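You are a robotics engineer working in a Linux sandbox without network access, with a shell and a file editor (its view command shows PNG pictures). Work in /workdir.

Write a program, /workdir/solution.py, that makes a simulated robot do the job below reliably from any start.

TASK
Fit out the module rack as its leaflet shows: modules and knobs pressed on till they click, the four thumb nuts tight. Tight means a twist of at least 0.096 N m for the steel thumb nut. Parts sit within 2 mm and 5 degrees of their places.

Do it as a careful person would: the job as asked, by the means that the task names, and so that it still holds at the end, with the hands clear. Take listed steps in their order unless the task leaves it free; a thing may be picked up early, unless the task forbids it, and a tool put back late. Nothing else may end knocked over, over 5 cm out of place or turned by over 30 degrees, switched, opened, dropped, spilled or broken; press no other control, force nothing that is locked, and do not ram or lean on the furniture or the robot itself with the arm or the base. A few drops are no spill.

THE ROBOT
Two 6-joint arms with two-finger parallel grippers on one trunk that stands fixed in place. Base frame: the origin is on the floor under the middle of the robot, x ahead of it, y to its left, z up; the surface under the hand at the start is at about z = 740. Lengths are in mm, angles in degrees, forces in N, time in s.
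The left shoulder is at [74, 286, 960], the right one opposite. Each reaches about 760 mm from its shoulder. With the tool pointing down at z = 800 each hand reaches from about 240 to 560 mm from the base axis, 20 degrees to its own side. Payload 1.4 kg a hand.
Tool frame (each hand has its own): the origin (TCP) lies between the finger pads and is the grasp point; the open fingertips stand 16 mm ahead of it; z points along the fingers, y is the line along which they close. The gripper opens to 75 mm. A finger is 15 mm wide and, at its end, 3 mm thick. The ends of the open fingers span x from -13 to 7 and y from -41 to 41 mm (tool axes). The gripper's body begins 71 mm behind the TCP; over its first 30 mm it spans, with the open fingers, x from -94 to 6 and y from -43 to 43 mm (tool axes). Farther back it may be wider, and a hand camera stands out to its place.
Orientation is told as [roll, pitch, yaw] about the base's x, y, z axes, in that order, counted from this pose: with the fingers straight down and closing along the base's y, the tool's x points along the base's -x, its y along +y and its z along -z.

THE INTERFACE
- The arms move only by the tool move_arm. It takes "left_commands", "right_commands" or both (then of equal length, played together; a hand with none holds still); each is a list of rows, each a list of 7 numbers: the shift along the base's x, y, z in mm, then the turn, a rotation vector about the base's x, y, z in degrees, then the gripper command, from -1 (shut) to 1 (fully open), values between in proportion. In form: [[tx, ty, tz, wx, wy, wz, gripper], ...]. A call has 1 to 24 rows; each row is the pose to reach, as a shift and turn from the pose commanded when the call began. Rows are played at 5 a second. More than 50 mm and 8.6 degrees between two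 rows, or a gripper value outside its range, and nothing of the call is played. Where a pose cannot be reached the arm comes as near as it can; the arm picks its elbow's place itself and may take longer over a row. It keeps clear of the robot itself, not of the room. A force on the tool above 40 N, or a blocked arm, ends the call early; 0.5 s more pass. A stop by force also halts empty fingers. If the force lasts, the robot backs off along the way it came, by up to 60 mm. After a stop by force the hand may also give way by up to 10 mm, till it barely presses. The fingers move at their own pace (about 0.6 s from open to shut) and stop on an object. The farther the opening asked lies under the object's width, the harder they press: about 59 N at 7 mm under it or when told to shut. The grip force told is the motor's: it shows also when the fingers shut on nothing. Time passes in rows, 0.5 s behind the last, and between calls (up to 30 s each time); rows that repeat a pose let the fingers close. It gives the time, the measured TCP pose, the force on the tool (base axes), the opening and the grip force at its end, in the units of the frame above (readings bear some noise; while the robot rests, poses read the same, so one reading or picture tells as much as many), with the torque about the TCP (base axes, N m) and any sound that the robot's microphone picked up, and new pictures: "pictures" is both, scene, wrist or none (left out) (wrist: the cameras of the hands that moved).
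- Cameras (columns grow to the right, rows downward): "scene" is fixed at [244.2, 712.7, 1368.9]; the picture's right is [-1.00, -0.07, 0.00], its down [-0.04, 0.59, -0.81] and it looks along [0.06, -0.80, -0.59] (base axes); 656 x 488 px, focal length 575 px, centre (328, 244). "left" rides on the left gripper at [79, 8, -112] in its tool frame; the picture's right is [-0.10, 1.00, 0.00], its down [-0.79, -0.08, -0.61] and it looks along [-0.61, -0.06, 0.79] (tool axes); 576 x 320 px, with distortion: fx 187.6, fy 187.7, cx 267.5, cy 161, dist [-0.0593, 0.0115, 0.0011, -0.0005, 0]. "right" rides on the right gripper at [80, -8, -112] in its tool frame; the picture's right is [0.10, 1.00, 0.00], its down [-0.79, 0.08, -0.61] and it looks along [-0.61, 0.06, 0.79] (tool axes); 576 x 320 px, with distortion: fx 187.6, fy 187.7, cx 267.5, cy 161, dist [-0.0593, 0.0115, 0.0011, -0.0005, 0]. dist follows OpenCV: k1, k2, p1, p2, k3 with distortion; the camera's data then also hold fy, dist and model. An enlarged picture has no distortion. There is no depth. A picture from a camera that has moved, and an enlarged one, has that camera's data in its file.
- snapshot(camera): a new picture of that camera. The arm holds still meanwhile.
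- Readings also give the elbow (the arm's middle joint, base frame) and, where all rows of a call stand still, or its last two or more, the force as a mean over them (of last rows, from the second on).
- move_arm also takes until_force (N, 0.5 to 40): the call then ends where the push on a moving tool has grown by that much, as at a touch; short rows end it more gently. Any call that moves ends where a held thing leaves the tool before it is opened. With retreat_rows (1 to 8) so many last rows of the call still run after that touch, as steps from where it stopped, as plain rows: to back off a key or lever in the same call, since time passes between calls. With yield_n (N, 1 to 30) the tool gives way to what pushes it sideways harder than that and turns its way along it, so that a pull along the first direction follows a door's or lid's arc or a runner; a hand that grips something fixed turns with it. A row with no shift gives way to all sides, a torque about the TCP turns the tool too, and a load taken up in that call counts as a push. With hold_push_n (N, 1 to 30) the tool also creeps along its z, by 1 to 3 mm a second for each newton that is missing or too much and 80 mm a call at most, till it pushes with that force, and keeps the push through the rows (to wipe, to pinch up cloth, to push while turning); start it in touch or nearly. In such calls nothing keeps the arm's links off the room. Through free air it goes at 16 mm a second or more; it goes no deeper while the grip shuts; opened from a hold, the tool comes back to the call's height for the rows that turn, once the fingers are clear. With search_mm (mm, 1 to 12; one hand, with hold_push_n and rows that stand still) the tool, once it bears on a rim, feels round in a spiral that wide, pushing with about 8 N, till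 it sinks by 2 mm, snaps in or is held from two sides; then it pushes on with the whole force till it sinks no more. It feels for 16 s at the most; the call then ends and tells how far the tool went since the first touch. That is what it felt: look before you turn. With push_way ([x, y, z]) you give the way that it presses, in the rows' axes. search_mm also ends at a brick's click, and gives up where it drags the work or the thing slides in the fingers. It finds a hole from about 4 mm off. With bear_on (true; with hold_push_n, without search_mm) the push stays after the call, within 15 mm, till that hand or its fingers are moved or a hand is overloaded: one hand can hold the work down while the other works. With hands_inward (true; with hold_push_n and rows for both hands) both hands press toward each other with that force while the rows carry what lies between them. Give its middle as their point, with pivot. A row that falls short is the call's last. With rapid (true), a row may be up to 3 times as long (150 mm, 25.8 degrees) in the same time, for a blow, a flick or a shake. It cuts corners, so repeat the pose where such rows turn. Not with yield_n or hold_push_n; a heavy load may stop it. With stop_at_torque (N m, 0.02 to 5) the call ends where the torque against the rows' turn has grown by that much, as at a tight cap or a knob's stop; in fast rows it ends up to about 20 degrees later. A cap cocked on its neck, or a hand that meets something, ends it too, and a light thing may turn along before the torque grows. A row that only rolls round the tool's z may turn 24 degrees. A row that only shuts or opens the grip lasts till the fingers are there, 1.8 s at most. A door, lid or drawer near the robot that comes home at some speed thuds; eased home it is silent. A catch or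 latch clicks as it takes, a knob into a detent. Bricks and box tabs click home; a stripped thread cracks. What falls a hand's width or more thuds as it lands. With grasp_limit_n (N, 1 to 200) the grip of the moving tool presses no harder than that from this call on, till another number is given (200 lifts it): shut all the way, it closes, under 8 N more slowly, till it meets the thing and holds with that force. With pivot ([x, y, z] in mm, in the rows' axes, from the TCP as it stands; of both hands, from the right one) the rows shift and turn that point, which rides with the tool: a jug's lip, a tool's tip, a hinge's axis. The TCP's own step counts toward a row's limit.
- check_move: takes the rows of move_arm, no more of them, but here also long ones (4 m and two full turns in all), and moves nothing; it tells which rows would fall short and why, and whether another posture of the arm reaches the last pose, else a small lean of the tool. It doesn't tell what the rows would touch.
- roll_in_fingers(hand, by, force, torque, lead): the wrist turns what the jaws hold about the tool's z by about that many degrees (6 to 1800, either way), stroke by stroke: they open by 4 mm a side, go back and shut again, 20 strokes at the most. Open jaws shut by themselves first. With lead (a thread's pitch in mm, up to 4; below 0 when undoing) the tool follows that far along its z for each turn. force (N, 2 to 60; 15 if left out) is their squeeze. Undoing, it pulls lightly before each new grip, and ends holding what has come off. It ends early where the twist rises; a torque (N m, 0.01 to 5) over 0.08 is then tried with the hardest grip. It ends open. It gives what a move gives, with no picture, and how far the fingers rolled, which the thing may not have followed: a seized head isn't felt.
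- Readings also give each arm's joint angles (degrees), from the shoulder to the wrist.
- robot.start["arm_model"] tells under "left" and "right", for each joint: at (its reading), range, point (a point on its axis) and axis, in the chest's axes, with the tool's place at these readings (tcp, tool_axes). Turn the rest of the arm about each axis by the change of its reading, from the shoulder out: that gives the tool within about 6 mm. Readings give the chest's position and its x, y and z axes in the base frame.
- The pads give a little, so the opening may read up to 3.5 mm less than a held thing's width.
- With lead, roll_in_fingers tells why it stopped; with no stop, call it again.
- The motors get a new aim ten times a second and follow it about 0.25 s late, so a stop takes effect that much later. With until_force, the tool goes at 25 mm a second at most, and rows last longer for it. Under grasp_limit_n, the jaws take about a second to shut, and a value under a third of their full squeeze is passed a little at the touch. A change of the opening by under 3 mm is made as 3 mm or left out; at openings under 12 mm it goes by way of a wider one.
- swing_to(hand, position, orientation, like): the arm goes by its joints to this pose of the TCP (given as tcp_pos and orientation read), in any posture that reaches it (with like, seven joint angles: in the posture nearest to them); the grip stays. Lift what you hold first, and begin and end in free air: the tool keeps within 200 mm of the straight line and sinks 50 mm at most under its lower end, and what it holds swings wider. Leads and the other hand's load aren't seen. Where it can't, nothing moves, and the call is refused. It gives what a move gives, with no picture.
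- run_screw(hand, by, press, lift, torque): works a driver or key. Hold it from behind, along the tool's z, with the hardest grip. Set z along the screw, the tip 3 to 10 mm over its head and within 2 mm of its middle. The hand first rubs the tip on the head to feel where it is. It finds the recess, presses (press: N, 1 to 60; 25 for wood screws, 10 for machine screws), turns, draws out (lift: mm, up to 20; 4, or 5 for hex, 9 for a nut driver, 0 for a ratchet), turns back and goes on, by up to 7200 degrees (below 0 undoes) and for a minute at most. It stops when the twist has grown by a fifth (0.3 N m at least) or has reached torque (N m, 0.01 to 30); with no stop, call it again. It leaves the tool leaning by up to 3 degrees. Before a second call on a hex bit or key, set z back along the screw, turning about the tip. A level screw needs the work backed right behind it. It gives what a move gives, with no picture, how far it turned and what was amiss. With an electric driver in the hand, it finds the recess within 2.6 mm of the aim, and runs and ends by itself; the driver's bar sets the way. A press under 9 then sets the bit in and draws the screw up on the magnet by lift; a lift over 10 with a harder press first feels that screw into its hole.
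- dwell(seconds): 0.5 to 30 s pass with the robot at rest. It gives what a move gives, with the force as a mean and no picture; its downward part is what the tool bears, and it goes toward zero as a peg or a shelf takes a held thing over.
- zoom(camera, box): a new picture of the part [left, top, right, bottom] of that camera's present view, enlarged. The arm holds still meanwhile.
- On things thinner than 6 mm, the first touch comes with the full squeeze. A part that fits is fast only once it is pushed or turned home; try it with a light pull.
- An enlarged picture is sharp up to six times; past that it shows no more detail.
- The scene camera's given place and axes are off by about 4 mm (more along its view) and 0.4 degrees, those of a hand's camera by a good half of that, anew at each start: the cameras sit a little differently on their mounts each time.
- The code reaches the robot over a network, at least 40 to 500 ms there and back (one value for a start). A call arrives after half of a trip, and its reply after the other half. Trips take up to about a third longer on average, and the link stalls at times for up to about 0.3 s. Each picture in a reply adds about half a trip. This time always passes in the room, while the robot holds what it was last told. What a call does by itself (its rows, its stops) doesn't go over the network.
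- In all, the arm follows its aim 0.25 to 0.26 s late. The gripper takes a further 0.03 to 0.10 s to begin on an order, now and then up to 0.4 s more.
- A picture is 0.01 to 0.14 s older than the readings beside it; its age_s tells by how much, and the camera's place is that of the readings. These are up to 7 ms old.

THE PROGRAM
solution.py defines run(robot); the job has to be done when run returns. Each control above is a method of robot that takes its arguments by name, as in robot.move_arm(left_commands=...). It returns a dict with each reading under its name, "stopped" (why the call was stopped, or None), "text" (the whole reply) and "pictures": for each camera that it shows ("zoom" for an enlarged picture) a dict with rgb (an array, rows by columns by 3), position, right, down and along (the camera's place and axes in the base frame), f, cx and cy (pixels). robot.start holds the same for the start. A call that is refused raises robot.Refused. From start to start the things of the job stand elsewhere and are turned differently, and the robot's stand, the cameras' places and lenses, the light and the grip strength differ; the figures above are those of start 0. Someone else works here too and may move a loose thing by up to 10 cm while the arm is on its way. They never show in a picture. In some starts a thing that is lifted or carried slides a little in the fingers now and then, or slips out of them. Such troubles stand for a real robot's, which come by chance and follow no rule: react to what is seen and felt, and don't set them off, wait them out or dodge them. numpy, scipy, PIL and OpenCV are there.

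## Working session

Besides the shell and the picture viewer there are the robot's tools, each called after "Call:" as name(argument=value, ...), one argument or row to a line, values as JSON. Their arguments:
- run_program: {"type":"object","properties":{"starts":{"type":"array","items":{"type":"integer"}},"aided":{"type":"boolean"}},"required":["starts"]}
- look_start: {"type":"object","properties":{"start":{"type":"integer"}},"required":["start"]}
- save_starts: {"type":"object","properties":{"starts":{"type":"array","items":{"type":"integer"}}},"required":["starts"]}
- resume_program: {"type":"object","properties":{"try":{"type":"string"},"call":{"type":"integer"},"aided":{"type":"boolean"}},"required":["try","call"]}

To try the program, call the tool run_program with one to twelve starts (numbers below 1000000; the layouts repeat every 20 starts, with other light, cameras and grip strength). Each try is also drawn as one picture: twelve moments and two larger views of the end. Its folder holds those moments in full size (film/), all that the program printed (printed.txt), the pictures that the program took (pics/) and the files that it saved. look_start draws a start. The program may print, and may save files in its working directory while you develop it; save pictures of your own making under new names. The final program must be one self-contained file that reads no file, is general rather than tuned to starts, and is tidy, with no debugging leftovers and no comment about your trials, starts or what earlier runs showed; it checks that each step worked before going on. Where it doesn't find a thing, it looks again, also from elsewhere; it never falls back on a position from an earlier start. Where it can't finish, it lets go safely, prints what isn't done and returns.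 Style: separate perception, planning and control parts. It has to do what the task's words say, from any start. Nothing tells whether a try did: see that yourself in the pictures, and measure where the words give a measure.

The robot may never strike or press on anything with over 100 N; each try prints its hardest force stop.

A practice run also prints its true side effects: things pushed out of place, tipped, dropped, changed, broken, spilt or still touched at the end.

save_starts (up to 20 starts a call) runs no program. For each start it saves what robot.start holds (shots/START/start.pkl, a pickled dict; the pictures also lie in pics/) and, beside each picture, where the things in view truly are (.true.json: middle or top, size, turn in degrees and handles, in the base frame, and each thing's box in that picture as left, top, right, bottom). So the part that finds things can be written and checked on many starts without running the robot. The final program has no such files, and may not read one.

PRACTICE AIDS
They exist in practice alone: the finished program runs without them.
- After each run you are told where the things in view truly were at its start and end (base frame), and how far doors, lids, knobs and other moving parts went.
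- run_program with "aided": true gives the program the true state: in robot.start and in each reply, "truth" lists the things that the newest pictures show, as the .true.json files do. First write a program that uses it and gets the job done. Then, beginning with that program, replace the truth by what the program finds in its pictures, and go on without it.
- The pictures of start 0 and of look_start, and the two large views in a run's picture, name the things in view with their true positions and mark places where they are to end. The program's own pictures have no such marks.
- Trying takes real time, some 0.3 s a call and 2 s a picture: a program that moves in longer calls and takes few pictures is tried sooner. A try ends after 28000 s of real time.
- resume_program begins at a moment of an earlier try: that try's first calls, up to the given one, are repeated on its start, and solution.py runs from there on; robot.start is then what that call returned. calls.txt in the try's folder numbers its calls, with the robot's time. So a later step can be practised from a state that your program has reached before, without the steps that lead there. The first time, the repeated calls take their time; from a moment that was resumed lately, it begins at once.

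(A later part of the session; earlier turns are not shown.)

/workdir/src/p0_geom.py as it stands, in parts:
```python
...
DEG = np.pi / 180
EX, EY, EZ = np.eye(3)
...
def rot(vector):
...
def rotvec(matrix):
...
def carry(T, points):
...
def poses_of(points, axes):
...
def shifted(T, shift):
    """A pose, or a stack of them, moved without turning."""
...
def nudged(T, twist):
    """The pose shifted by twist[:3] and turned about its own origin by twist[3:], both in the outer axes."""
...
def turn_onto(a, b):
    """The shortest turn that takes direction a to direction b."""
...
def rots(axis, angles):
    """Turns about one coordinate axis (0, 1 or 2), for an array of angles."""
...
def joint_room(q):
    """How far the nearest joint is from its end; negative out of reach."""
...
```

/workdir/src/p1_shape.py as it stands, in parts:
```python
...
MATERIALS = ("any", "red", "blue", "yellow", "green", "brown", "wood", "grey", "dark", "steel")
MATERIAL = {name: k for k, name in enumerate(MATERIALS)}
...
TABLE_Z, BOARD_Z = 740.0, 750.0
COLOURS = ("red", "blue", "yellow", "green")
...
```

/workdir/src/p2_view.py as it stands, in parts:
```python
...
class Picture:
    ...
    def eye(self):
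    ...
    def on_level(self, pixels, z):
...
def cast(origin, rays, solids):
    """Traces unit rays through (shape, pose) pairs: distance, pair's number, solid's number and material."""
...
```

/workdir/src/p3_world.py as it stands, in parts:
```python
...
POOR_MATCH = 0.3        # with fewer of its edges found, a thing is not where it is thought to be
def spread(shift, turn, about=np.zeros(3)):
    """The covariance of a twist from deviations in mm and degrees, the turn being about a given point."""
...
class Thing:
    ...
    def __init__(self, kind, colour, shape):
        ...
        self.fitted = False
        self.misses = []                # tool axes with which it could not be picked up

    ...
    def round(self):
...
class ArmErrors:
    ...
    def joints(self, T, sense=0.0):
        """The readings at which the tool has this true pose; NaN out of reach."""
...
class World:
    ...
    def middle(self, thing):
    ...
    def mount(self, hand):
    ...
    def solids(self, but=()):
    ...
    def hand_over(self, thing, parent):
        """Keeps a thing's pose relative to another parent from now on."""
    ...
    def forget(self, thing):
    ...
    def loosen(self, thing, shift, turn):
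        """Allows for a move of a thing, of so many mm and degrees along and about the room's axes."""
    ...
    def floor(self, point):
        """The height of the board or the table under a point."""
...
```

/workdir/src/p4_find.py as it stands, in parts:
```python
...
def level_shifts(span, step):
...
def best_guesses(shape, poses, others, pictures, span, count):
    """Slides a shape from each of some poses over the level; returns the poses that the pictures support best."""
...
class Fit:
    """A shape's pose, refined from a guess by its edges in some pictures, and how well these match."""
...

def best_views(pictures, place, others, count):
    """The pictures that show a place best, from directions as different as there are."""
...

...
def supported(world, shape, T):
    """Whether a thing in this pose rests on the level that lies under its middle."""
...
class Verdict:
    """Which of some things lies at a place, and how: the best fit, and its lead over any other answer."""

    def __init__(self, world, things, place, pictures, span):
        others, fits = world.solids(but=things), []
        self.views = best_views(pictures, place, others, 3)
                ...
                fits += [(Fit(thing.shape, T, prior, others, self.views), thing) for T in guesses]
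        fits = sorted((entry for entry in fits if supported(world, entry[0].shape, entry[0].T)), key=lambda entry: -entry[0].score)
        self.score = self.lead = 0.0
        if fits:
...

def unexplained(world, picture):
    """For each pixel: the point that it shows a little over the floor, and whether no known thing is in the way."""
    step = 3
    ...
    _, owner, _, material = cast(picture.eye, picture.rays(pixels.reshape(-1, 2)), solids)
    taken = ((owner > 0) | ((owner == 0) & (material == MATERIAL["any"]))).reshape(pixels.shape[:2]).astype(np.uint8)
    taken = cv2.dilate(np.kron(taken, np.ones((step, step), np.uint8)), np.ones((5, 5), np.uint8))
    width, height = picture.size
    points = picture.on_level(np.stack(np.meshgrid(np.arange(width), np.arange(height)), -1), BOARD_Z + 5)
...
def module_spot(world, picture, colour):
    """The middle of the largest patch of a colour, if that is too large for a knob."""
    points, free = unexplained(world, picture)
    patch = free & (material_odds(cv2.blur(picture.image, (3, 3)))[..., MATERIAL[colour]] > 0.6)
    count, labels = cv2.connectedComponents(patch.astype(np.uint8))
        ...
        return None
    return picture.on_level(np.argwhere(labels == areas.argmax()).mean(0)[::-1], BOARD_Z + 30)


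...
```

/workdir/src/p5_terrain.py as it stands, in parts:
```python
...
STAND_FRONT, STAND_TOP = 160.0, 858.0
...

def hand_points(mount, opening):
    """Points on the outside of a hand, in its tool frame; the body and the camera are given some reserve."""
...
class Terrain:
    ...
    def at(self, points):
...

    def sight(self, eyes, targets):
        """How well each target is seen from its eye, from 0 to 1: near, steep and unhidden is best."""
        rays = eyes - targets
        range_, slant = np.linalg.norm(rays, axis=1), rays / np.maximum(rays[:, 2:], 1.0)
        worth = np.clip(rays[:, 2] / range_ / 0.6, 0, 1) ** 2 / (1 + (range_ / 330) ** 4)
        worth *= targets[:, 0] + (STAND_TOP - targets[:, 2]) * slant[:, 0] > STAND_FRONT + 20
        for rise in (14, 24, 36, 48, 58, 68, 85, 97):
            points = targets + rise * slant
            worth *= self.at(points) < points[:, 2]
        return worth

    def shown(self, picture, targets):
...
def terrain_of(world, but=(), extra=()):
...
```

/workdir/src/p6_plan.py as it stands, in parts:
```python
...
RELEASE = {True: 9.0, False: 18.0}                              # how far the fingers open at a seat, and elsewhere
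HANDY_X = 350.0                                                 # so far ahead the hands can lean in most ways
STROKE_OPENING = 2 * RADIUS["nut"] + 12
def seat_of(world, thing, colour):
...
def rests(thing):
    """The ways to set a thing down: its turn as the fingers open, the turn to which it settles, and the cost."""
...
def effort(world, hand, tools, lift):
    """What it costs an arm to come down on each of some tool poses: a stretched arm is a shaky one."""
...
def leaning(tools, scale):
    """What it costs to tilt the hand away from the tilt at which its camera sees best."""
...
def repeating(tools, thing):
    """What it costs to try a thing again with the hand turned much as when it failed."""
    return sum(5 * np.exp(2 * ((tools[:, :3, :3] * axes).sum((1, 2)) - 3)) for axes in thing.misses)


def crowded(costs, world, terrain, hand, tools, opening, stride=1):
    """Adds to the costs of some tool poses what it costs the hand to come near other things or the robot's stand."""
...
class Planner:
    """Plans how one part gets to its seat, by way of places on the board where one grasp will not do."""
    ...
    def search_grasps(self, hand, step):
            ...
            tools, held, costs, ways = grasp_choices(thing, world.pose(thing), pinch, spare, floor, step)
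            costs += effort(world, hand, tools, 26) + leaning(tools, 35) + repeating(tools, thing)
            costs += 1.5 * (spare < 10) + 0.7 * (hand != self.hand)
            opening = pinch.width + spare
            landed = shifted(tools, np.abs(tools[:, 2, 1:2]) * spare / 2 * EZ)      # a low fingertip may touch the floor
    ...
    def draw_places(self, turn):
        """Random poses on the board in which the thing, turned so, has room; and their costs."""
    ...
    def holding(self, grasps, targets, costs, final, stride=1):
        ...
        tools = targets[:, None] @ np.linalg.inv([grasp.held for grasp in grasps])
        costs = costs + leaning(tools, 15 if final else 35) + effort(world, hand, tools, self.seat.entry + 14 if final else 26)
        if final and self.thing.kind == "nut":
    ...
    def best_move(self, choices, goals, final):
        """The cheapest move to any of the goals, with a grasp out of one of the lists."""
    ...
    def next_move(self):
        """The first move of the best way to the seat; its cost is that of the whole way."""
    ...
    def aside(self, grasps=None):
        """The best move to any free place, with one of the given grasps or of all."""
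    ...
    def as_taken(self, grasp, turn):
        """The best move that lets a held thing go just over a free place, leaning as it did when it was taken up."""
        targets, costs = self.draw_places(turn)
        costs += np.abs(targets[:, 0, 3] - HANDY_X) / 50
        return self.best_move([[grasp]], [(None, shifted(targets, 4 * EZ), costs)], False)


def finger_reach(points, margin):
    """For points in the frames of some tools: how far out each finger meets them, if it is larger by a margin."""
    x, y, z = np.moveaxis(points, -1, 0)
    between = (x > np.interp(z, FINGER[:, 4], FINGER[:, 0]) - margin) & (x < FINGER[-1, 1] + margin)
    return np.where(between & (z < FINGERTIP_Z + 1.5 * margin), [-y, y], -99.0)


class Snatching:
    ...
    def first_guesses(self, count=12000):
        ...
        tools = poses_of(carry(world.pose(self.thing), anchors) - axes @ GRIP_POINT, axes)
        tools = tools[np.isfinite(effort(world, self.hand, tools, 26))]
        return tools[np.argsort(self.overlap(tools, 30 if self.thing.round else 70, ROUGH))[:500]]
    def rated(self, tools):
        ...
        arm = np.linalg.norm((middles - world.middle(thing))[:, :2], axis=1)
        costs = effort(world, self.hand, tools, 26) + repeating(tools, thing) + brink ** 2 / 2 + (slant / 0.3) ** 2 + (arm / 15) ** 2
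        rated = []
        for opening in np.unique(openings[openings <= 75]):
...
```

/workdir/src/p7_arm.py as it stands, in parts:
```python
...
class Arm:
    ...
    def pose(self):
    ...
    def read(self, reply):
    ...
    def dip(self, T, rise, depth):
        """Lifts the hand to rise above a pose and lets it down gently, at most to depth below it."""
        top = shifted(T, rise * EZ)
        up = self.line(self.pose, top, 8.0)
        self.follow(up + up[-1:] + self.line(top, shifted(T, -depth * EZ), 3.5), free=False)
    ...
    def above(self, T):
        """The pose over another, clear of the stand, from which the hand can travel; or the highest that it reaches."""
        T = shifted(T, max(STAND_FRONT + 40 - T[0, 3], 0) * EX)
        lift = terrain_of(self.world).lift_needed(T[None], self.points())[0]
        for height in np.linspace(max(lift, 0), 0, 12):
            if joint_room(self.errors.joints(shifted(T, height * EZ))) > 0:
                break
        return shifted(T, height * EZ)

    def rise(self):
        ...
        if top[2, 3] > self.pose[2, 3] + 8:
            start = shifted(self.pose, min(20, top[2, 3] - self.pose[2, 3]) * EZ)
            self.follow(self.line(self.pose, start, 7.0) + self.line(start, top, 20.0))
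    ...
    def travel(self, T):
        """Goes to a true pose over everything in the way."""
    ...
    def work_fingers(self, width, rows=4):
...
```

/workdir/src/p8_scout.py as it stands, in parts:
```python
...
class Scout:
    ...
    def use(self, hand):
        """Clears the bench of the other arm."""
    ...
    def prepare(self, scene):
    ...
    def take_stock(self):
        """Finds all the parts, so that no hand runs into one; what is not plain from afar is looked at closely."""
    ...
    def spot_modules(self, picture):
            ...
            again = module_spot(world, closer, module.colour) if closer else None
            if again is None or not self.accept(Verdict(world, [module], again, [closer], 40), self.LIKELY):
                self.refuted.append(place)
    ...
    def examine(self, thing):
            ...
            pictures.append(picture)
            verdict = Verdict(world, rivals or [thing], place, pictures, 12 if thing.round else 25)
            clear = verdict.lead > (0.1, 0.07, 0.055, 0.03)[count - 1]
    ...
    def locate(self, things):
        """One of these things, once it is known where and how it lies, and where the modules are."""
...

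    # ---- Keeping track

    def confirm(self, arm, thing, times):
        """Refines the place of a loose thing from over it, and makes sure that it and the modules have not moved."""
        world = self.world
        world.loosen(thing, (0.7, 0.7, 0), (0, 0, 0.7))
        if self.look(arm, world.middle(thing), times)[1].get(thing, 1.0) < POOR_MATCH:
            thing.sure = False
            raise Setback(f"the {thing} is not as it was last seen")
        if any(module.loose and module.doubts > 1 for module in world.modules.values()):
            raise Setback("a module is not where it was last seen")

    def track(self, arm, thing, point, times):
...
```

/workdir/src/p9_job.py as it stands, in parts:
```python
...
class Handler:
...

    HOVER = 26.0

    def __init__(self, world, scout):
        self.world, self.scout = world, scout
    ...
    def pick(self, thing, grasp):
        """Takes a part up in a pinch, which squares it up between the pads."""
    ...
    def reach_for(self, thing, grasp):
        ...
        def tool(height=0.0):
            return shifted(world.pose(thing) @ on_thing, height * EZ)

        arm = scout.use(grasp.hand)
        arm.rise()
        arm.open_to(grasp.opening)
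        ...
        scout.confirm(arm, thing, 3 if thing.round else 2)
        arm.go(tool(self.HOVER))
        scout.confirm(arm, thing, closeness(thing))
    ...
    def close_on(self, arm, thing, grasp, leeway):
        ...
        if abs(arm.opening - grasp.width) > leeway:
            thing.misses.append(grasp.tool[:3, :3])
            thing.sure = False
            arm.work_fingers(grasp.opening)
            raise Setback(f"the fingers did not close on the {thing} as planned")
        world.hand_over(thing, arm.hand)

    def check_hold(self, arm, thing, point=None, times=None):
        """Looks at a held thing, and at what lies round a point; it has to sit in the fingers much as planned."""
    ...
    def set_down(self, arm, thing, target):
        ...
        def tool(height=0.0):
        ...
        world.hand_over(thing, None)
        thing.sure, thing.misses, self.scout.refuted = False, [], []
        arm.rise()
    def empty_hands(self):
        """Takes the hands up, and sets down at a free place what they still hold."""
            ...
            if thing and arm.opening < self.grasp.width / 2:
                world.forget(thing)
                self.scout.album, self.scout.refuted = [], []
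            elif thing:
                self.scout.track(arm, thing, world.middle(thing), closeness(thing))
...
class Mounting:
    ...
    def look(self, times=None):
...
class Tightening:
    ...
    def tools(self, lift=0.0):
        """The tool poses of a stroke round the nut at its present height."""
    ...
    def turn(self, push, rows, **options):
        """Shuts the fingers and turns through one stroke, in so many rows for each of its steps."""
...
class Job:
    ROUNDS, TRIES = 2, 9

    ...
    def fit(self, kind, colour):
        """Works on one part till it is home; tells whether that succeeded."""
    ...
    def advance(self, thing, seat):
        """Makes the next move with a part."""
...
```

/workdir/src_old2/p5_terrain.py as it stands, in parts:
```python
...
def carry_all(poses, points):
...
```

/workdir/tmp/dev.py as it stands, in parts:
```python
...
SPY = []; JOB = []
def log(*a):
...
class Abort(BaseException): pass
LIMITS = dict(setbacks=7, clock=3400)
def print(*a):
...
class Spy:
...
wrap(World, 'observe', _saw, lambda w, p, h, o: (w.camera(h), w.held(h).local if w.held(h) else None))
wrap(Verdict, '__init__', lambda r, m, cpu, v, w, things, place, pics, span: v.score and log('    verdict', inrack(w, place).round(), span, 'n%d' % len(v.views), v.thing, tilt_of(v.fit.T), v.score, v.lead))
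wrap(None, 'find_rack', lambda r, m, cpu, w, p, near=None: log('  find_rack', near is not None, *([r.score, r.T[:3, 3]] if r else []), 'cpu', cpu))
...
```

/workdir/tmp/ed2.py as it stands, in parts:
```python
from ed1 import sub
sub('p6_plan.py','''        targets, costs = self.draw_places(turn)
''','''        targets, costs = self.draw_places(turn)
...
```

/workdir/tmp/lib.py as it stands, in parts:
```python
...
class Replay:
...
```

```bash
cd /workdir && cp -r src src_bak4 && cd tmp && cat ed1.py && cat > e30.py <<'EOF'
from ed1 import sub
# ---- way up
sub('p5_terrain.py', '''def hand_points(mount, opening):''', '''def raised(T, height):
    """A tool's pose so much higher. Near the stand, of which the robot keeps its hands clear, the way up slants off it."""
    return shifted(T, height * (EZ + np.clip((STAND_FRONT + 40 - T[0, 3]) / 40, 0, 0.7) * EX))


def hand_points(mount, opening):''')
sub('p7_arm.py', "top = shifted(T, rise * EZ)\n", "top = raised(T, rise)\n")
sub('p7_arm.py', '''        """The pose over another, clear of the stand, from which the hand can travel; or the highest that it reaches."""
        T = shifted(T, max(STAND_FRONT + 40 - T[0, 3], 0) * EX)
''', '''        """The pose over another from which the hand can travel, or the highest that it reaches."""
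''')
sub('p7_arm.py', '''self.errors.joints(shifted(T, height * EZ))) > 0:
                break
        return shifted(T, height * EZ)''', '''self.errors.joints(raised(T, height))) > 0:
                break
        return raised(T, height)''')
sub('p7_arm.py', "start = shifted(self.pose, min(20, top[2, 3] - self.pose[2, 3]) * EZ)", "start = raised(self.pose, min(20, top[2, 3] - self.pose[2, 3]))")
sub('p9_job.py', '''            return shifted(world.pose(thing) @ on_thing, height * EZ)

        arm = scout.use(grasp.hand)
''', '''            return raised(world.pose(thing) @ on_thing, height)

        thing.misses.append(grasp.tool[:3, :3])
        arm = scout.use(grasp.hand)
''')
sub('p9_job.py', '''            thing.misses.append(grasp.tool[:3, :3])
            thing.sure = False
''', '''            thing.sure = False
''')
sub('p9_job.py', '''        world.hand_over(thing, arm.hand)

''', '''        thing.misses.pop()
        world.hand_over(thing, arm.hand)

''')
# ---- hidden
sub('p5_terrain.py', '''    def sight(self, eyes, targets):
        """How well each target is seen from its eye, from 0 to 1: near, steep and unhidden is best."""
        rays = eyes - targets
        range_, slant = np.linalg.norm(rays, axis=1), rays / np.maximum(rays[:, 2:], 1.0)
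        worth = np.clip(rays[:, 2] / range_ / 0.6, 0, 1) ** 2 / (1 + (range_ / 330) ** 4)
        worth *= targets[:, 0] + (STAND_TOP - targets[:, 2]) * slant[:, 0] > STAND_FRONT + 20
        for rise in (14, 24, 36, 48, 58, 68, 85, 97):
            points = targets + rise * slant
            worth *= self.at(points) < points[:, 2]
        return worth
''', '''    def hides(self, eyes, targets):
        """Whether something stands between each eye and its target."""
        rays = eyes - targets
        ways = [targets + np.minimum(rise / np.maximum(rays[:, 2:], 1.0), 1) * rays for rise in (14, 24, 36, 48, 58, 68, 85, 97)]
        return np.any([self.at(points) >= points[:, 2] for points in ways], axis=0)

    def sight(self, eyes, targets):
        """How well each target is seen from its eye, from 0 to 1: near, steep and unhidden is best."""
        rays = eyes - targets
        range_, slant = np.linalg.norm(rays, axis=1), rays[:, 0] / np.maximum(rays[:, 2], 1.0)
        clear = (targets[:, 0] + (STAND_TOP - targets[:, 2]) * slant > STAND_FRONT + 20) & ~self.hides(eyes, targets)
        return clear * np.clip(rays[:, 2] / range_ / 0.6, 0, 1) ** 2 / (1 + (range_ / 330) ** 4)
''')
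sub('p6_plan.py', '''def crowded(costs,''', '''def unseen(world, terrain, hand, tools, thing):
    """What it costs if the hand's camera does not see a thing as the hand comes down on it."""
    return 4.0 * terrain.hides(carry_all(tools, world.mount(hand)[None, :3, 3])[:, 0] + HOVER * EZ, world.middle(thing))


def crowded(costs,''')
sub('p6_plan.py', '''HANDY_X = 350.0 ''', '''HOVER = 26.0                                                    # from so high over a grasp the last look is taken
HANDY_X = 350.0 ''')
sub('p6_plan.py', '''            costs += effort(world, hand, tools, 26) + leaning(tools, 35) + repeating(tools, thing)
            costs += 1.5 * (spare < 10) + 0.7 * (hand != self.hand)
''', '''            costs += effort(world, hand, tools, HOVER) + leaning(tools, 35) + repeating(tools, thing)
            costs += unseen(world, self.terrain, hand, tools, thing) + 1.5 * (spare < 10) + 0.7 * (hand != self.hand)
''')
sub('p6_plan.py', "self.seat.entry + 14 if final else 26)", "self.seat.entry + 14 if final else HOVER)")
sub('p6_plan.py', "np.isfinite(effort(world, self.hand, tools, 26))", "np.isfinite(effort(world, self.hand, tools, HOVER))")
sub('p6_plan.py', '''        costs = effort(world, self.hand, tools, 26) + repeating(tools, thing) + brink ** 2 / 2 + (slant / 0.3) ** 2 + (arm / 15) ** 2
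''', '''        costs = effort(world, self.hand, tools, HOVER) + repeating(tools, thing) + brink ** 2 / 2 + (slant / 0.3) ** 2
        costs += (arm / 15) ** 2 + (unseen(world, self.terrain, self.hand, tools, thing) if thing.round else 0.0)
''')
sub('p9_job.py', '''    HOVER = 26.0

''', '')
import re
s=open('../src/p9_job.py').read().replace('self.HOVER','HOVER'); open('../src/p9_job.py','w').write(s)
sub('p8_scout.py', '''        if self.look(arm, world.middle(thing), times)[1].get(thing, 1.0) < POOR_MATCH:
            thing.sure = False
''', '''        picture, scores = self.look(arm, world.middle(thing), times)
        if scores.get(thing, 1.0) < POOR_MATCH and not terrain_of(world, [thing]).hides(picture.eye[None], world.middle(thing))[0]:
            thing.sure = False
''')
EOF
python3 e30.py && cd .. && ./build.sh && awk -F'[][]' '$2>=0' runs/028_start133/trace.txt | grep -n "PRINT\|PLAN\|SNATCH" | tail -12 | cut -c1-190
```

```text
import re
def sub(f,a,b,n=1):
    p='/workdir/src/'+f; s=open(p).read(); assert s.count(a)>=1,(f,a); assert n==0 or s.count(a)==n,(f,a,s.count(a)); open(p,'w').write(s.replace(a,b))
2754 solution.py
1194:[1059]  PLAN green small knob via cost 17.7/0.4 left w16/32 yaw-92 tilt-0 roll0 -> [-67. 294.   7.] a90 yaw87 tilt-0 roll0 cpu 1
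1198:[1063] PRINT Setback: the green small knob is not as it was last seen.
1206:[1070]  PLAN green small knob via cost 17.7/0.4 left w16/32 yaw-91 tilt0 roll0 -> [-103.  283.    7.] a90 yaw89 tilt-0 roll0 cpu 1
1210:[1075] PRINT Setback: the green small knob is not as it was last seen.
1216:[1081]  PLAN green small knob via cost 17.9/0.4 left w16/32 yaw-92 tilt-0 roll0 -> [-46. 272.   7.] a90 yaw70 tilt-0 roll0 cpu 1
1220:[1086] PRINT Setback: the green small knob is not as it was last seen.
1226:[1091]  PLAN green small knob via cost 17.7/0.3 left w16/32 yaw-93 tilt0 roll0 -> [-98. 292.   7.] a90 yaw100 tilt-0 roll0 cpu 1
1230:[1096] PRINT Setback: the green small knob is not as it was last seen.
1238:[1104]  PLAN green small knob via cost 17.8/0.4 left w16/32 yaw-91 tilt-0 roll0 -> [-62. 221.   7.] a90 yaw55 tilt-0 roll0 cpu 1
1242:[1108] PRINT Setback: the green small knob is not as it was last seen.
1252:[1118]  PLAN green small knob via cost 17.7/0.4 left w16/32 yaw-91 tilt-0 roll0 -> [-83. 298.   7.] a90 yaw72 tilt-0 roll0 cpu 1
1256:[1122] PRINT Setback: the green small knob is not as it was last seen.
```

```bash
cd /workdir/tmp && cat > e31.py <<'EOF'
from ed1 import sub
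sub('p9_job.py', "thing.misses.append(grasp.tool[:3, :3])", "thing.misses.append(grasp.tool)")
sub('p9_job.py', "thing.sure, thing.misses, self.scout.refuted = False, [], []", "thing.sure, self.scout.refuted = False, []")
sub('p3_world.py', "# tool axes with which", "# tool poses with which")
sub('p6_plan.py', '''    """What it costs to try a thing again with the hand turned much as when it failed."""
    return sum(5 * np.exp(2 * ((tools[:, :3, :3] * axes).sum((1, 2)) - 3)) for axes in thing.misses)''',
'''    """What it costs to try a thing again with the hand much as it was when that failed."""
    return sum(5 * np.exp(-(((tools - tool) / [1, 1, 1, 40]) ** 2).sum((1, 2))) for tool in thing.misses)''')
# ---- any lean
sub('p4_find.py', '''def best_views(pictures, place, others, count):''', '''def leaning_fits(world, shape, place, others, pictures, count=2500):
    """Fits of a module that has fallen and may lean on anything; random guesses are improved by ever smaller changes."""
    rng, ray = world.rng, (pictures[0].eye - place) / (pictures[0].eye - place)[2]
    yaw, roll = rng.uniform(-np.pi, np.pi, (2, count))
    turns = rots(2, yaw) @ rots(1, rng.normal(0, 20 * DEG, count)) @ rots(0, roll)
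    rises = np.maximum(BOARD_Z - place[2] - ((shape.skin[::9] - shape.middle) @ turns[:, 2].T).min(0), 0)
    guesses = best_guesses(shape, poses_of(place + np.outer(rises, ray) - turns @ shape.middle, turns), others, pictures[:1], 25, 40)
    for scale, kept in ((1.0, 20), (0.6, 10), (0.4, 5)):
        changed = [nudged(T @ pose(shape.middle), scale * np.r_[rng.normal(0, 10) * ray, rng.normal(0, 7 * DEG, 3)]) @ pose(-shape.middle)
                   for T in guesses for _ in range(20)]
        guesses = best_guesses(shape, guesses + changed, others, pictures[:1], 6, kept)
    for views in (pictures[:1], pictures, pictures):
        fits = [Fit(shape, T, spread(10, 10, T[:3, :3] @ shape.middle), others, views) for T in guesses]
        guesses = [fit.T for fit in fits]
    return fits


def best_views(pictures, place, others, count):''')
sub('p4_find.py', '''    def __init__(self, world, things, place, pictures, span):
        others, fits''', '''    def __init__(self, world, things, place, pictures, span, any_lean=False):
        others, fits''')
sub('p4_find.py', '''        fits = sorted((entry for entry in fits if supported(world, entry[0].shape, entry[0].T)), key=lambda entry: -entry[0].score)
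''', '''        fits = [(fit, thing) for fit, thing in fits if supported(world, fit.shape, fit.T)]
        flat = max((fit.score for fit, _ in fits), default=0.0)
        if any_lean and self.views and flat < 0.62:
            fits += [(fit, things[0]) for fit in leaning_fits(world, things[0].shape, place, others, self.views) if fit.score > flat + 0.08]
        fits.sort(key=lambda entry: -entry[0].score)
''')
sub('p4_find.py', '''def unexplained(world, picture):
    """For each pixel: the point that it shows a little over the floor, and whether no known thing is in the way."""''',
'''def unexplained(world, picture, materials=MATERIALS):
    """For each pixel: the point that it shows a little over the floor, and whether nothing known of these materials is in the way."""''')
sub('p4_find.py', '''    taken = ((owner > 0) | ((owner == 0) & (material == MATERIAL["any"]))).reshape(pixels.shape[:2]).astype(np.uint8)
    taken = cv2.dilate(np.kron(taken, np.ones((step, step), np.uint8)), np.ones((5, 5), np.uint8))
''', '''    taken = ((owner > 0) & np.isin(material, [MATERIAL[name] for name in materials])) | ((owner == 0) & (material == MATERIAL["any"]))
    taken = cv2.dilate(np.kron(taken.reshape(pixels.shape[:2]), np.ones((step, step), np.uint8)), np.ones((5, 5), np.uint8))
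''')
sub('p4_find.py', '''    points, free = unexplained(world, picture)
    patch =''', '''    points, free = unexplained(world, picture, (colour, "brown", "dark"))
    patch =''')
sub('p4_find.py', '''    return picture.on_level(np.argwhere(labels == areas.argmax()).mean(0)[::-1], BOARD_Z + 30)
''', '''    ray = picture.rays(np.argwhere(labels == areas.argmax()).mean(0)[::-1])
    to_level = (BOARD_Z + 30 - picture.eye[2]) / min(ray[2], -1e-3)
    return picture.eye + ray * min(to_level, cast(picture.eye, ray[None], world.solids())[0][0] - 20)
''')
sub('p8_scout.py', "Verdict(world, [module], again, [closer], 40)", "Verdict(world, [module], again, [closer], 40, True)")
sub('p8_scout.py', "pictures, 12 if thing.round else 25)", "pictures, 12 if thing.round else 25, not thing.round)")
# ---- knocked neighbours
sub('p9_job.py', '''                world.forget(thing)
                self.scout.album, self.scout.refuted = [], []
''', '''                self.scout.note_fall(thing)
''')
sub('p8_scout.py', '''    # ---- Keeping track
''', '''    # ---- Keeping track

    def note_fall(self, thing):
        """A thing has slipped out; it has to be searched for, and a module may have knocked its neighbours."""
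        world = self.world
        world.forget(thing)
        self.album, self.refuted = [], []
        for other in world.parts if thing.kind == "module" else ():
            if other.loose and np.linalg.norm((world.middle(other) - thing.last_place)[:2]) < 200:
                world.loosen(other, (2, 2, 0), (0, 0, 2))
                other.sure, other.doubts = False, 0 if other.round else 2
''')
# ---- easing
sub('p6_plan.py', '''        """The best move that lets a held thing go just over a free place, leaning as it did when it was taken up."""
        targets, costs = self.draw_places(turn)
        costs += np.abs(targets[:, 0, 3] - HANDY_X) / 50
        return self.best_move([[grasp]], [(None, shifted(targets, 4 * EZ), costs)], False)
''', '''        """The best move that lets a held thing go just over a free place, leaning as it did when it was taken up.

        A module is righted as far as the hand can manage.
        """
        up = turn[2] if self.thing.round else max((rest.turn[2] for rest in self.rests), key=lambda up: up @ turn[2])
        righting, goals = rotvec(turn_onto(up, turn[2])), []
        for share in (0,) if self.thing.round else (0, 0.25, 0.5, 0.75, 1):
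            targets, costs = self.draw_places(turn @ rot(share * righting))
            costs += np.abs(targets[:, 0, 3] - HANDY_X) / 50 + (1 - share) * np.linalg.norm(righting) / (5 * DEG)
            goals.append((None, shifted(targets, 4 * EZ), costs))
        return self.best_move([[grasp]], goals, False)
''')
sub('p9_job.py', "ROUNDS, TRIES = 2, 9", "ROUNDS, TRIES = 2, 12")
EOF
python3 e31.py && cd .. && sed -i 's/setbacks=7, clock=3400/setbacks=14, clock=4500/; s/lambda r, m, cpu, v, w, things, place, pics, span:/lambda r, m, cpu, v, w, things, place, pics, span, *a:/; s/tilt_of(v.fit.T), v.score, v.lead))/tilt_of(v.fit.T), v.score, v.lead, *(["cpu", cpu] if cpu > 3 else [])))/' tmp/dev.py && ./build.sh tmp/dev.py && cat > tmp/drop.py <<'EOF'

# ---- drop practice ----
def _dumpv(r, m, cpu, world, shape, place, others, pictures, *a):
    best = max(r, key=lambda f: f.score); n = len(SPY[0].log) - 1
    log('    leaning', [round(f.score, 2) for f in r], inrack(world, carry(best.T, shape.middle)).round(), best.T[2, :3].round(2), 'cpu', cpu)
    pics = [dict(image=np.clip(p.image, 0, 255).astype(np.uint8), f=p.f, centre=p.centre, T=p.T, hand=p.hand[1], corners=p.hand[0].corners[-2]) for p in pictures]
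    pickle.dump(dict(place=place, pics=pics, best=best.T, score=best.score, colour=[c for c, t in world.modules.items() if t.shape is shape][0],
                     things=[(t.kind, t.colour, world.pose(t)) for t in world.things if t.found]), open('lean%04d.pkl' % n, 'wb'))
wrap(None, 'leaning_fits', _dumpv)
def _drops(job):
    world, scout, handler = job.world, job.scout, job.handler
    rng = np.random.default_rng(int(abs(world.joints['left'][0]) * 1e4))
    scout.prepare(job.scene); scout.take_stock()
    for k, colour in enumerate(COLOURS):
        try:
            handler.empty_hands()
            thing = scout.locate([world.modules[colour]]); seat = seat_of(world, thing, colour)
            move = Planner(world, thing, seat, scout.hand).next_move()
            if not move: continue
            arm = handler.pick(thing, move.grasp)
            for _ in range(60):
                if k % 2: spot = carry(world.pose(world.rack), rng.uniform([-100, -125, 0], [30, 125, 0]))
                else: spot = world.middle(rng.choice([t for t in world.parts if t.loose and t.round])) + rng.uniform(-25, 25, 3)
                if (world.floor(spot + level_shifts(45, 45)) < BOARD_Z).any(): continue
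                T = shifted(arm.pose, (spot - world.middle(thing)) * [1, 1, 0]); T = arm.above(T)
                if joint_room(arm.errors.joints(T)) > 3 * DEG: break
            else: T = arm.pose
            arm.travel(T); arm.work_fingers(arm.opening + 25)
            log('DROPPED', thing, inrack(world, world.middle(thing))); scout.note_fall(thing)
            for _ in range(5):
                try:
                    handler.empty_hands()
                    thing = scout.locate([thing]); up = world.pose(thing)[2, :3]
                    log('REFOUND', thing, inrack(world, world.middle(thing)), up.round(2), thing.score)
                    if max(r.turn[2] @ up for r in rests(thing)) > np.cos(3 * DEG) and world.middle(thing)[2] < BOARD_Z + 40: log('FLAT'); break
                    move = Planner(world, thing, seat, scout.hand).next_move()
                    if move and move.final: handler.set_down(handler.pick(thing, move.grasp), thing, Planner(world, thing, None, move.grasp.hand).aside([move.grasp]).target)
                    else: job.advance(thing, seat)
                except Setback as s: print('Setback', s)
        except Setback as s: print('Setback', s)
Job.carry_out = _drops
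EOF
./build.sh tmp/dev.py tmp/drop.py
```

```text
2884 solution.py
2925 solution.py
```

Call:
run_program(
  starts=[201,205,209,216],
)

```text
start 201: the program ran to its end; ended at 1045 s after 271 calls; force stops 0; side effects: none; picture: runs/030_start201/film.png
truly, at the start (base frame, mm): red module middle [471.0, -225.0, 786.0], turned -90.0 degrees; large red knob middle [356.0, -131.0, 758.0], turned 89.0 degrees; small red knob middle [311.0, -109.0, 758.0], turned 4.0 degrees; steel thumb nut middle [261.0, -27.0, 756.0], turned 92.0 degrees; blue module middle [471.0, 190.0, 786.0], turned -90.0 degrees; large blue knob middle [283.0, 202.0, 758.0], turned -172.0 degrees; small blue knob middle [342.0, -205.0, 758.0], turned 13.0 degrees; steel thumb nut middle [420.0, 143.0, 756.0], turned -105.0 degrees; yellow module middle [471.0, -150.0, 786.0], turned -90.0 degrees; large yellow knob middle [308.0, -17.0, 758.0], turned 152.0 degrees; small yellow knob middle [419.0, -102.0, 758.0], turned -37.0 degrees; steel thumb nut middle [358.0, -25.0, 756.0], turned -121.0 degrees; green module middle [471.0, 265.0, 786.0], turned -90.0 degrees; large green knob middle [224.0, -141.0, 753.0], turned -50.0 degrees; small green knob middle [388.0, 335.0, 758.0], turned 6.0 degrees; steel thumb nut middle [324.0, -168.0, 756.0], turned -155.0 degrees
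truly, at the end (base frame, mm): red module middle [328.0, 96.0, 786.0], turned -161.0 degrees; large red knob middle [357.0, -131.0, 758.0], turned 89.0 degrees; small red knob middle [311.0, -109.0, 758.0], turned 4.0 degrees; steel thumb nut middle [261.0, -27.0, 756.0], turned 92.0 degrees; blue module middle [388.0, 217.0, 770.0], turned -130.0 degrees; large blue knob middle [283.0, 202.0, 758.0], turned -172.0 degrees; small blue knob middle [342.0, -205.0, 758.0], turned 13.0 degrees; steel thumb nut middle [438.0, 141.0, 756.0], turned -118.0 degrees; yellow module middle [311.0, -19.0, 797.0], turned -159.0 degrees; large yellow knob middle [309.0, -17.0, 758.0], turned 149.0 degrees; small yellow knob middle [418.0, -101.0, 758.0], turned -38.0 degrees; steel thumb nut middle [358.0, -25.0, 756.0], turned -121.0 degrees; green module middle [411.0, -216.0, 786.0], turned -49.0 degrees; large green knob middle [224.0, -140.0, 753.0], turned -50.0 degrees; small green knob middle [388.0, 335.0, 758.0], turned 6.0 degrees; steel thumb nut middle [324.0, -168.0, 756.0], turned -155.0 degrees
[271] Not done: module (red), module (blue), module (yellow), module (green), nut (red), nut (blue), nut (yellow), nut (green), large (red), large (blue), large (yellow), large (green), small (red), small (blue), small (yellow), small (green).

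start 205: the program ran to its end; ended at 1673 s after 337 calls; force stops 0; side effects: none; picture: runs/030_start205/film.png
truly, at the start (base frame, mm): red module middle [521.0, -225.0, 786.0], turned -90.0 degrees; large red knob middle [404.0, 86.0, 758.0], turned -73.0 degrees; small red knob middle [442.0, 141.0, 758.0], turned 112.0 degrees; steel thumb nut middle [318.0, 150.0, 756.0], turned 23.0 degrees; blue module middle [521.0, 190.0, 786.0], turned -90.0 degrees; large blue knob middle [400.0, 195.0, 758.0], turned -71.0 degrees; small blue knob middle [388.0, -251.0, 758.0], turned -154.0 degrees; steel thumb nut middle [332.0, 19.0, 756.0], turned -167.0 degrees; yellow module middle [521.0, -150.0, 786.0], turned -90.0 degrees; large yellow knob middle [314.0, -27.0, 758.0], turned 30.0 degrees; small yellow knob middle [382.0, -29.0, 758.0], turned 97.0 degrees; steel thumb nut middle [384.0, -77.0, 756.0], turned -105.0 degrees; green module middle [419.0, 276.0, 770.0], turned 98.0 degrees; large green knob middle [321.0, -231.0, 758.0], turned 33.0 degrees; small green knob middle [461.0, 339.0, 758.0], turned -49.0 degrees; steel thumb nut middle [404.0, 16.0, 756.0], turned 42.0 degrees
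truly, at the end (base frame, mm): red module middle [363.0, 109.0, 770.0], turned -10.0 degrees; large red knob middle [425.0, 102.0, 761.0], turned -76.0 degrees; small red knob middle [442.0, 141.0, 758.0], turned 112.0 degrees; steel thumb nut middle [318.0, 150.0, 756.0], turned 23.0 degrees; blue module middle [559.0, 227.0, 770.0], turned -161.0 degrees; large blue knob middle [386.0, 197.0, 758.0], turned -59.0 degrees; small blue knob middle [388.0, -251.0, 758.0], turned -154.0 degrees; steel thumb nut middle [332.0, 19.0, 756.0], turned -167.0 degrees; yellow module middle [399.0, -188.0, 770.0], turned -92.0 degrees; large yellow knob middle [314.0, -27.0, 758.0], turned 30.0 degrees; small yellow knob middle [382.0, -29.0, 758.0], turned 97.0 degrees; steel thumb nut middle [384.0, -77.0, 756.0], turned -105.0 degrees; green module middle [471.0, 234.0, 770.0], turned 71.0 degrees; large green knob middle [321.0, -231.0, 758.0], turned 33.0 degrees; small green knob middle [461.0, 339.0, 758.0], turned -49.0 degrees; steel thumb nut middle [404.0, 16.0, 756.0], turned 42.0 degrees
[199] Setback the blue module is not to be seen
[220] Setback the right arm stopped: stopped in row 4 (right hand): the held thing left the tool; the commanded pose is now the measured one
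[245] Setback the fingers did not close on the blue module as planned
[337] Not done: module (red), module (blue), module (yellow), module (green), nut (red), nut (blue), nut (yellow), nut (green), large (red), large (blue), large (yellow), large (green), small (red), small (blue), small (yellow), small (green).

start 209: the program ran to its end; ended at 510 s after 213 calls; force stops 0; side effects: none; picture: runs/030_start209/film.png
truly, at the start (base frame, mm): red module middle [521.0, -225.0, 786.0], turned -90.0 degrees; large red knob middle [382.0, -78.0, 758.0], turned -25.0 degrees; small red knob middle [373.0, 94.0, 758.0], turned -135.0 degrees; steel thumb nut middle [329.0, 172.0, 756.0], turned 126.0 degrees; blue module middle [521.0, 190.0, 786.0], turned -90.0 degrees; large blue knob middle [336.0, 220.0, 758.0], turned 90.0 degrees; small blue knob middle [414.0, -259.0, 758.0], turned 17.0 degrees; steel thumb nut middle [314.0, 17.0, 756.0], turned -87.0 degrees; yellow module middle [521.0, -150.0, 786.0], turned -90.0 degrees; large yellow knob middle [332.0, -144.0, 758.0], turned 168.0 degrees; small yellow knob middle [375.0, 29.0, 758.0], turned -37.0 degrees; steel thumb nut middle [405.0, -163.0, 756.0], turned -41.0 degrees; green module middle [545.0, 291.0, 770.0], turned -178.0 degrees; large green knob middle [615.0, -197.0, 758.0], turned -173.0 degrees; small green knob middle [284.0, 349.0, 748.0], turned -93.0 degrees; steel thumb nut middle [419.0, -128.0, 756.0], turned -91.0 degrees
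truly, at the end (base frame, mm): red module middle [347.0, 153.0, 770.0], turned -68.0 degrees; large red knob middle [382.0, -78.0, 758.0], turned -25.0 degrees; small red knob middle [373.0, 94.0, 758.0], turned -135.0 degrees; steel thumb nut middle [325.0, 176.0, 756.0], turned 123.0 degrees; blue module middle [521.0, 175.0, 770.0], turned -94.0 degrees; large blue knob middle [337.0, 224.0, 758.0], turned 95.0 degrees; small blue knob middle [414.0, -259.0, 758.0], turned 17.0 degrees; steel thumb nut middle [314.0, 17.0, 756.0], turned -87.0 degrees; yellow module middle [495.0, -186.0, 770.0], turned 177.0 degrees; large yellow knob middle [327.0, -146.0, 758.0], turned 165.0 degrees; small yellow knob middle [375.0, 29.0, 758.0], turned -37.0 degrees; steel thumb nut middle [406.0, -165.0, 756.0], turned -40.0 degrees; green module middle [547.0, 291.0, 770.0], turned -177.0 degrees; large green knob middle [615.0, -197.0, 758.0], turned -173.0 degrees; small green knob middle [284.0, 349.0, 748.0], turned -93.0 degrees; steel thumb nut middle [419.0, -128.0, 756.0], turned -90.0 degrees
[213] Not done: module (red), module (blue), module (yellow), module (green), nut (red), nut (blue), nut (yellow), nut (green), large (red), large (blue), large (yellow), large (green), small (red), small (blue), small (yellow), small (green).

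start 216: the program ran to its end; ended at 1241 s after 342 calls; force stops 0; side effects: none; picture: runs/030_start216/film.png
truly, at the start (base frame, mm): red module middle [471.0, -317.0, 770.0], turned -91.0 degrees; large red knob middle [269.0, -53.0, 758.0], turned 124.0 degrees; small red knob middle [350.0, -37.0, 758.0], turned -123.0 degrees; steel thumb nut middle [263.0, 12.0, 756.0], turned -116.0 degrees; blue module middle [506.0, 141.0, 770.0], turned -93.0 degrees; large blue knob middle [286.0, 170.0, 758.0], turned 90.0 degrees; small blue knob middle [251.0, -230.0, 758.0], turned 60.0 degrees; steel thumb nut middle [280.0, -163.0, 756.0], turned 77.0 degrees; yellow module middle [471.0, -200.0, 786.0], turned -90.0 degrees; large yellow knob middle [338.0, 135.0, 758.0], turned 16.0 degrees; small yellow knob middle [305.0, -13.0, 758.0], turned -158.0 degrees; steel thumb nut middle [272.0, -113.0, 756.0], turned -152.0 degrees; green module middle [456.0, 219.0, 770.0], turned 101.0 degrees; large green knob middle [392.0, -253.0, 758.0], turned 28.0 degrees; small green knob middle [246.0, 85.0, 758.0], turned -39.0 degrees; steel thumb nut middle [564.0, -33.0, 756.0], turned -4.0 degrees
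truly, at the end (base frame, mm): red module middle [468.0, -314.0, 770.0], turned -91.0 degrees; large red knob middle [269.0, -53.0, 758.0], turned 124.0 degrees; small red knob middle [373.0, -47.0, 758.0], turned -130.0 degrees; steel thumb nut middle [263.0, 12.0, 756.0], turned -116.0 degrees; blue module middle [323.0, -276.0, 770.0], turned -118.0 degrees; large blue knob middle [286.0, 170.0, 758.0], turned 90.0 degrees; small blue knob middle [251.0, -230.0, 758.0], turned 60.0 degrees; steel thumb nut middle [280.0, -163.0, 756.0], turned 77.0 degrees; yellow module middle [475.0, -191.0, 786.0], turned -93.0 degrees; large yellow knob middle [336.0, 137.0, 758.0], turned 16.0 degrees; small yellow knob middle [306.0, -17.0, 758.0], turned -112.0 degrees; steel thumb nut middle [272.0, -113.0, 756.0], turned -152.0 degrees; green module middle [369.0, 125.0, 786.0], turned 136.0 degrees; large green knob middle [392.0, -253.0, 758.0], turned 28.0 degrees; small green knob middle [246.0, 85.0, 758.0], turned -39.0 degrees; steel thumb nut middle [564.0, -33.0, 756.0], turned -4.0 degrees
[254] Setback the yellow module is not to be seen
[295] Setback the fingers did not close on the yellow module as planned
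[342] Not done: module (red), module (blue), module (yellow), module (green), nut (red), nut (blue), nut (yellow), nut (green), large (red), large (blue), large (yellow), large (green), small (red), small (blue), small (yellow), small (green).
```

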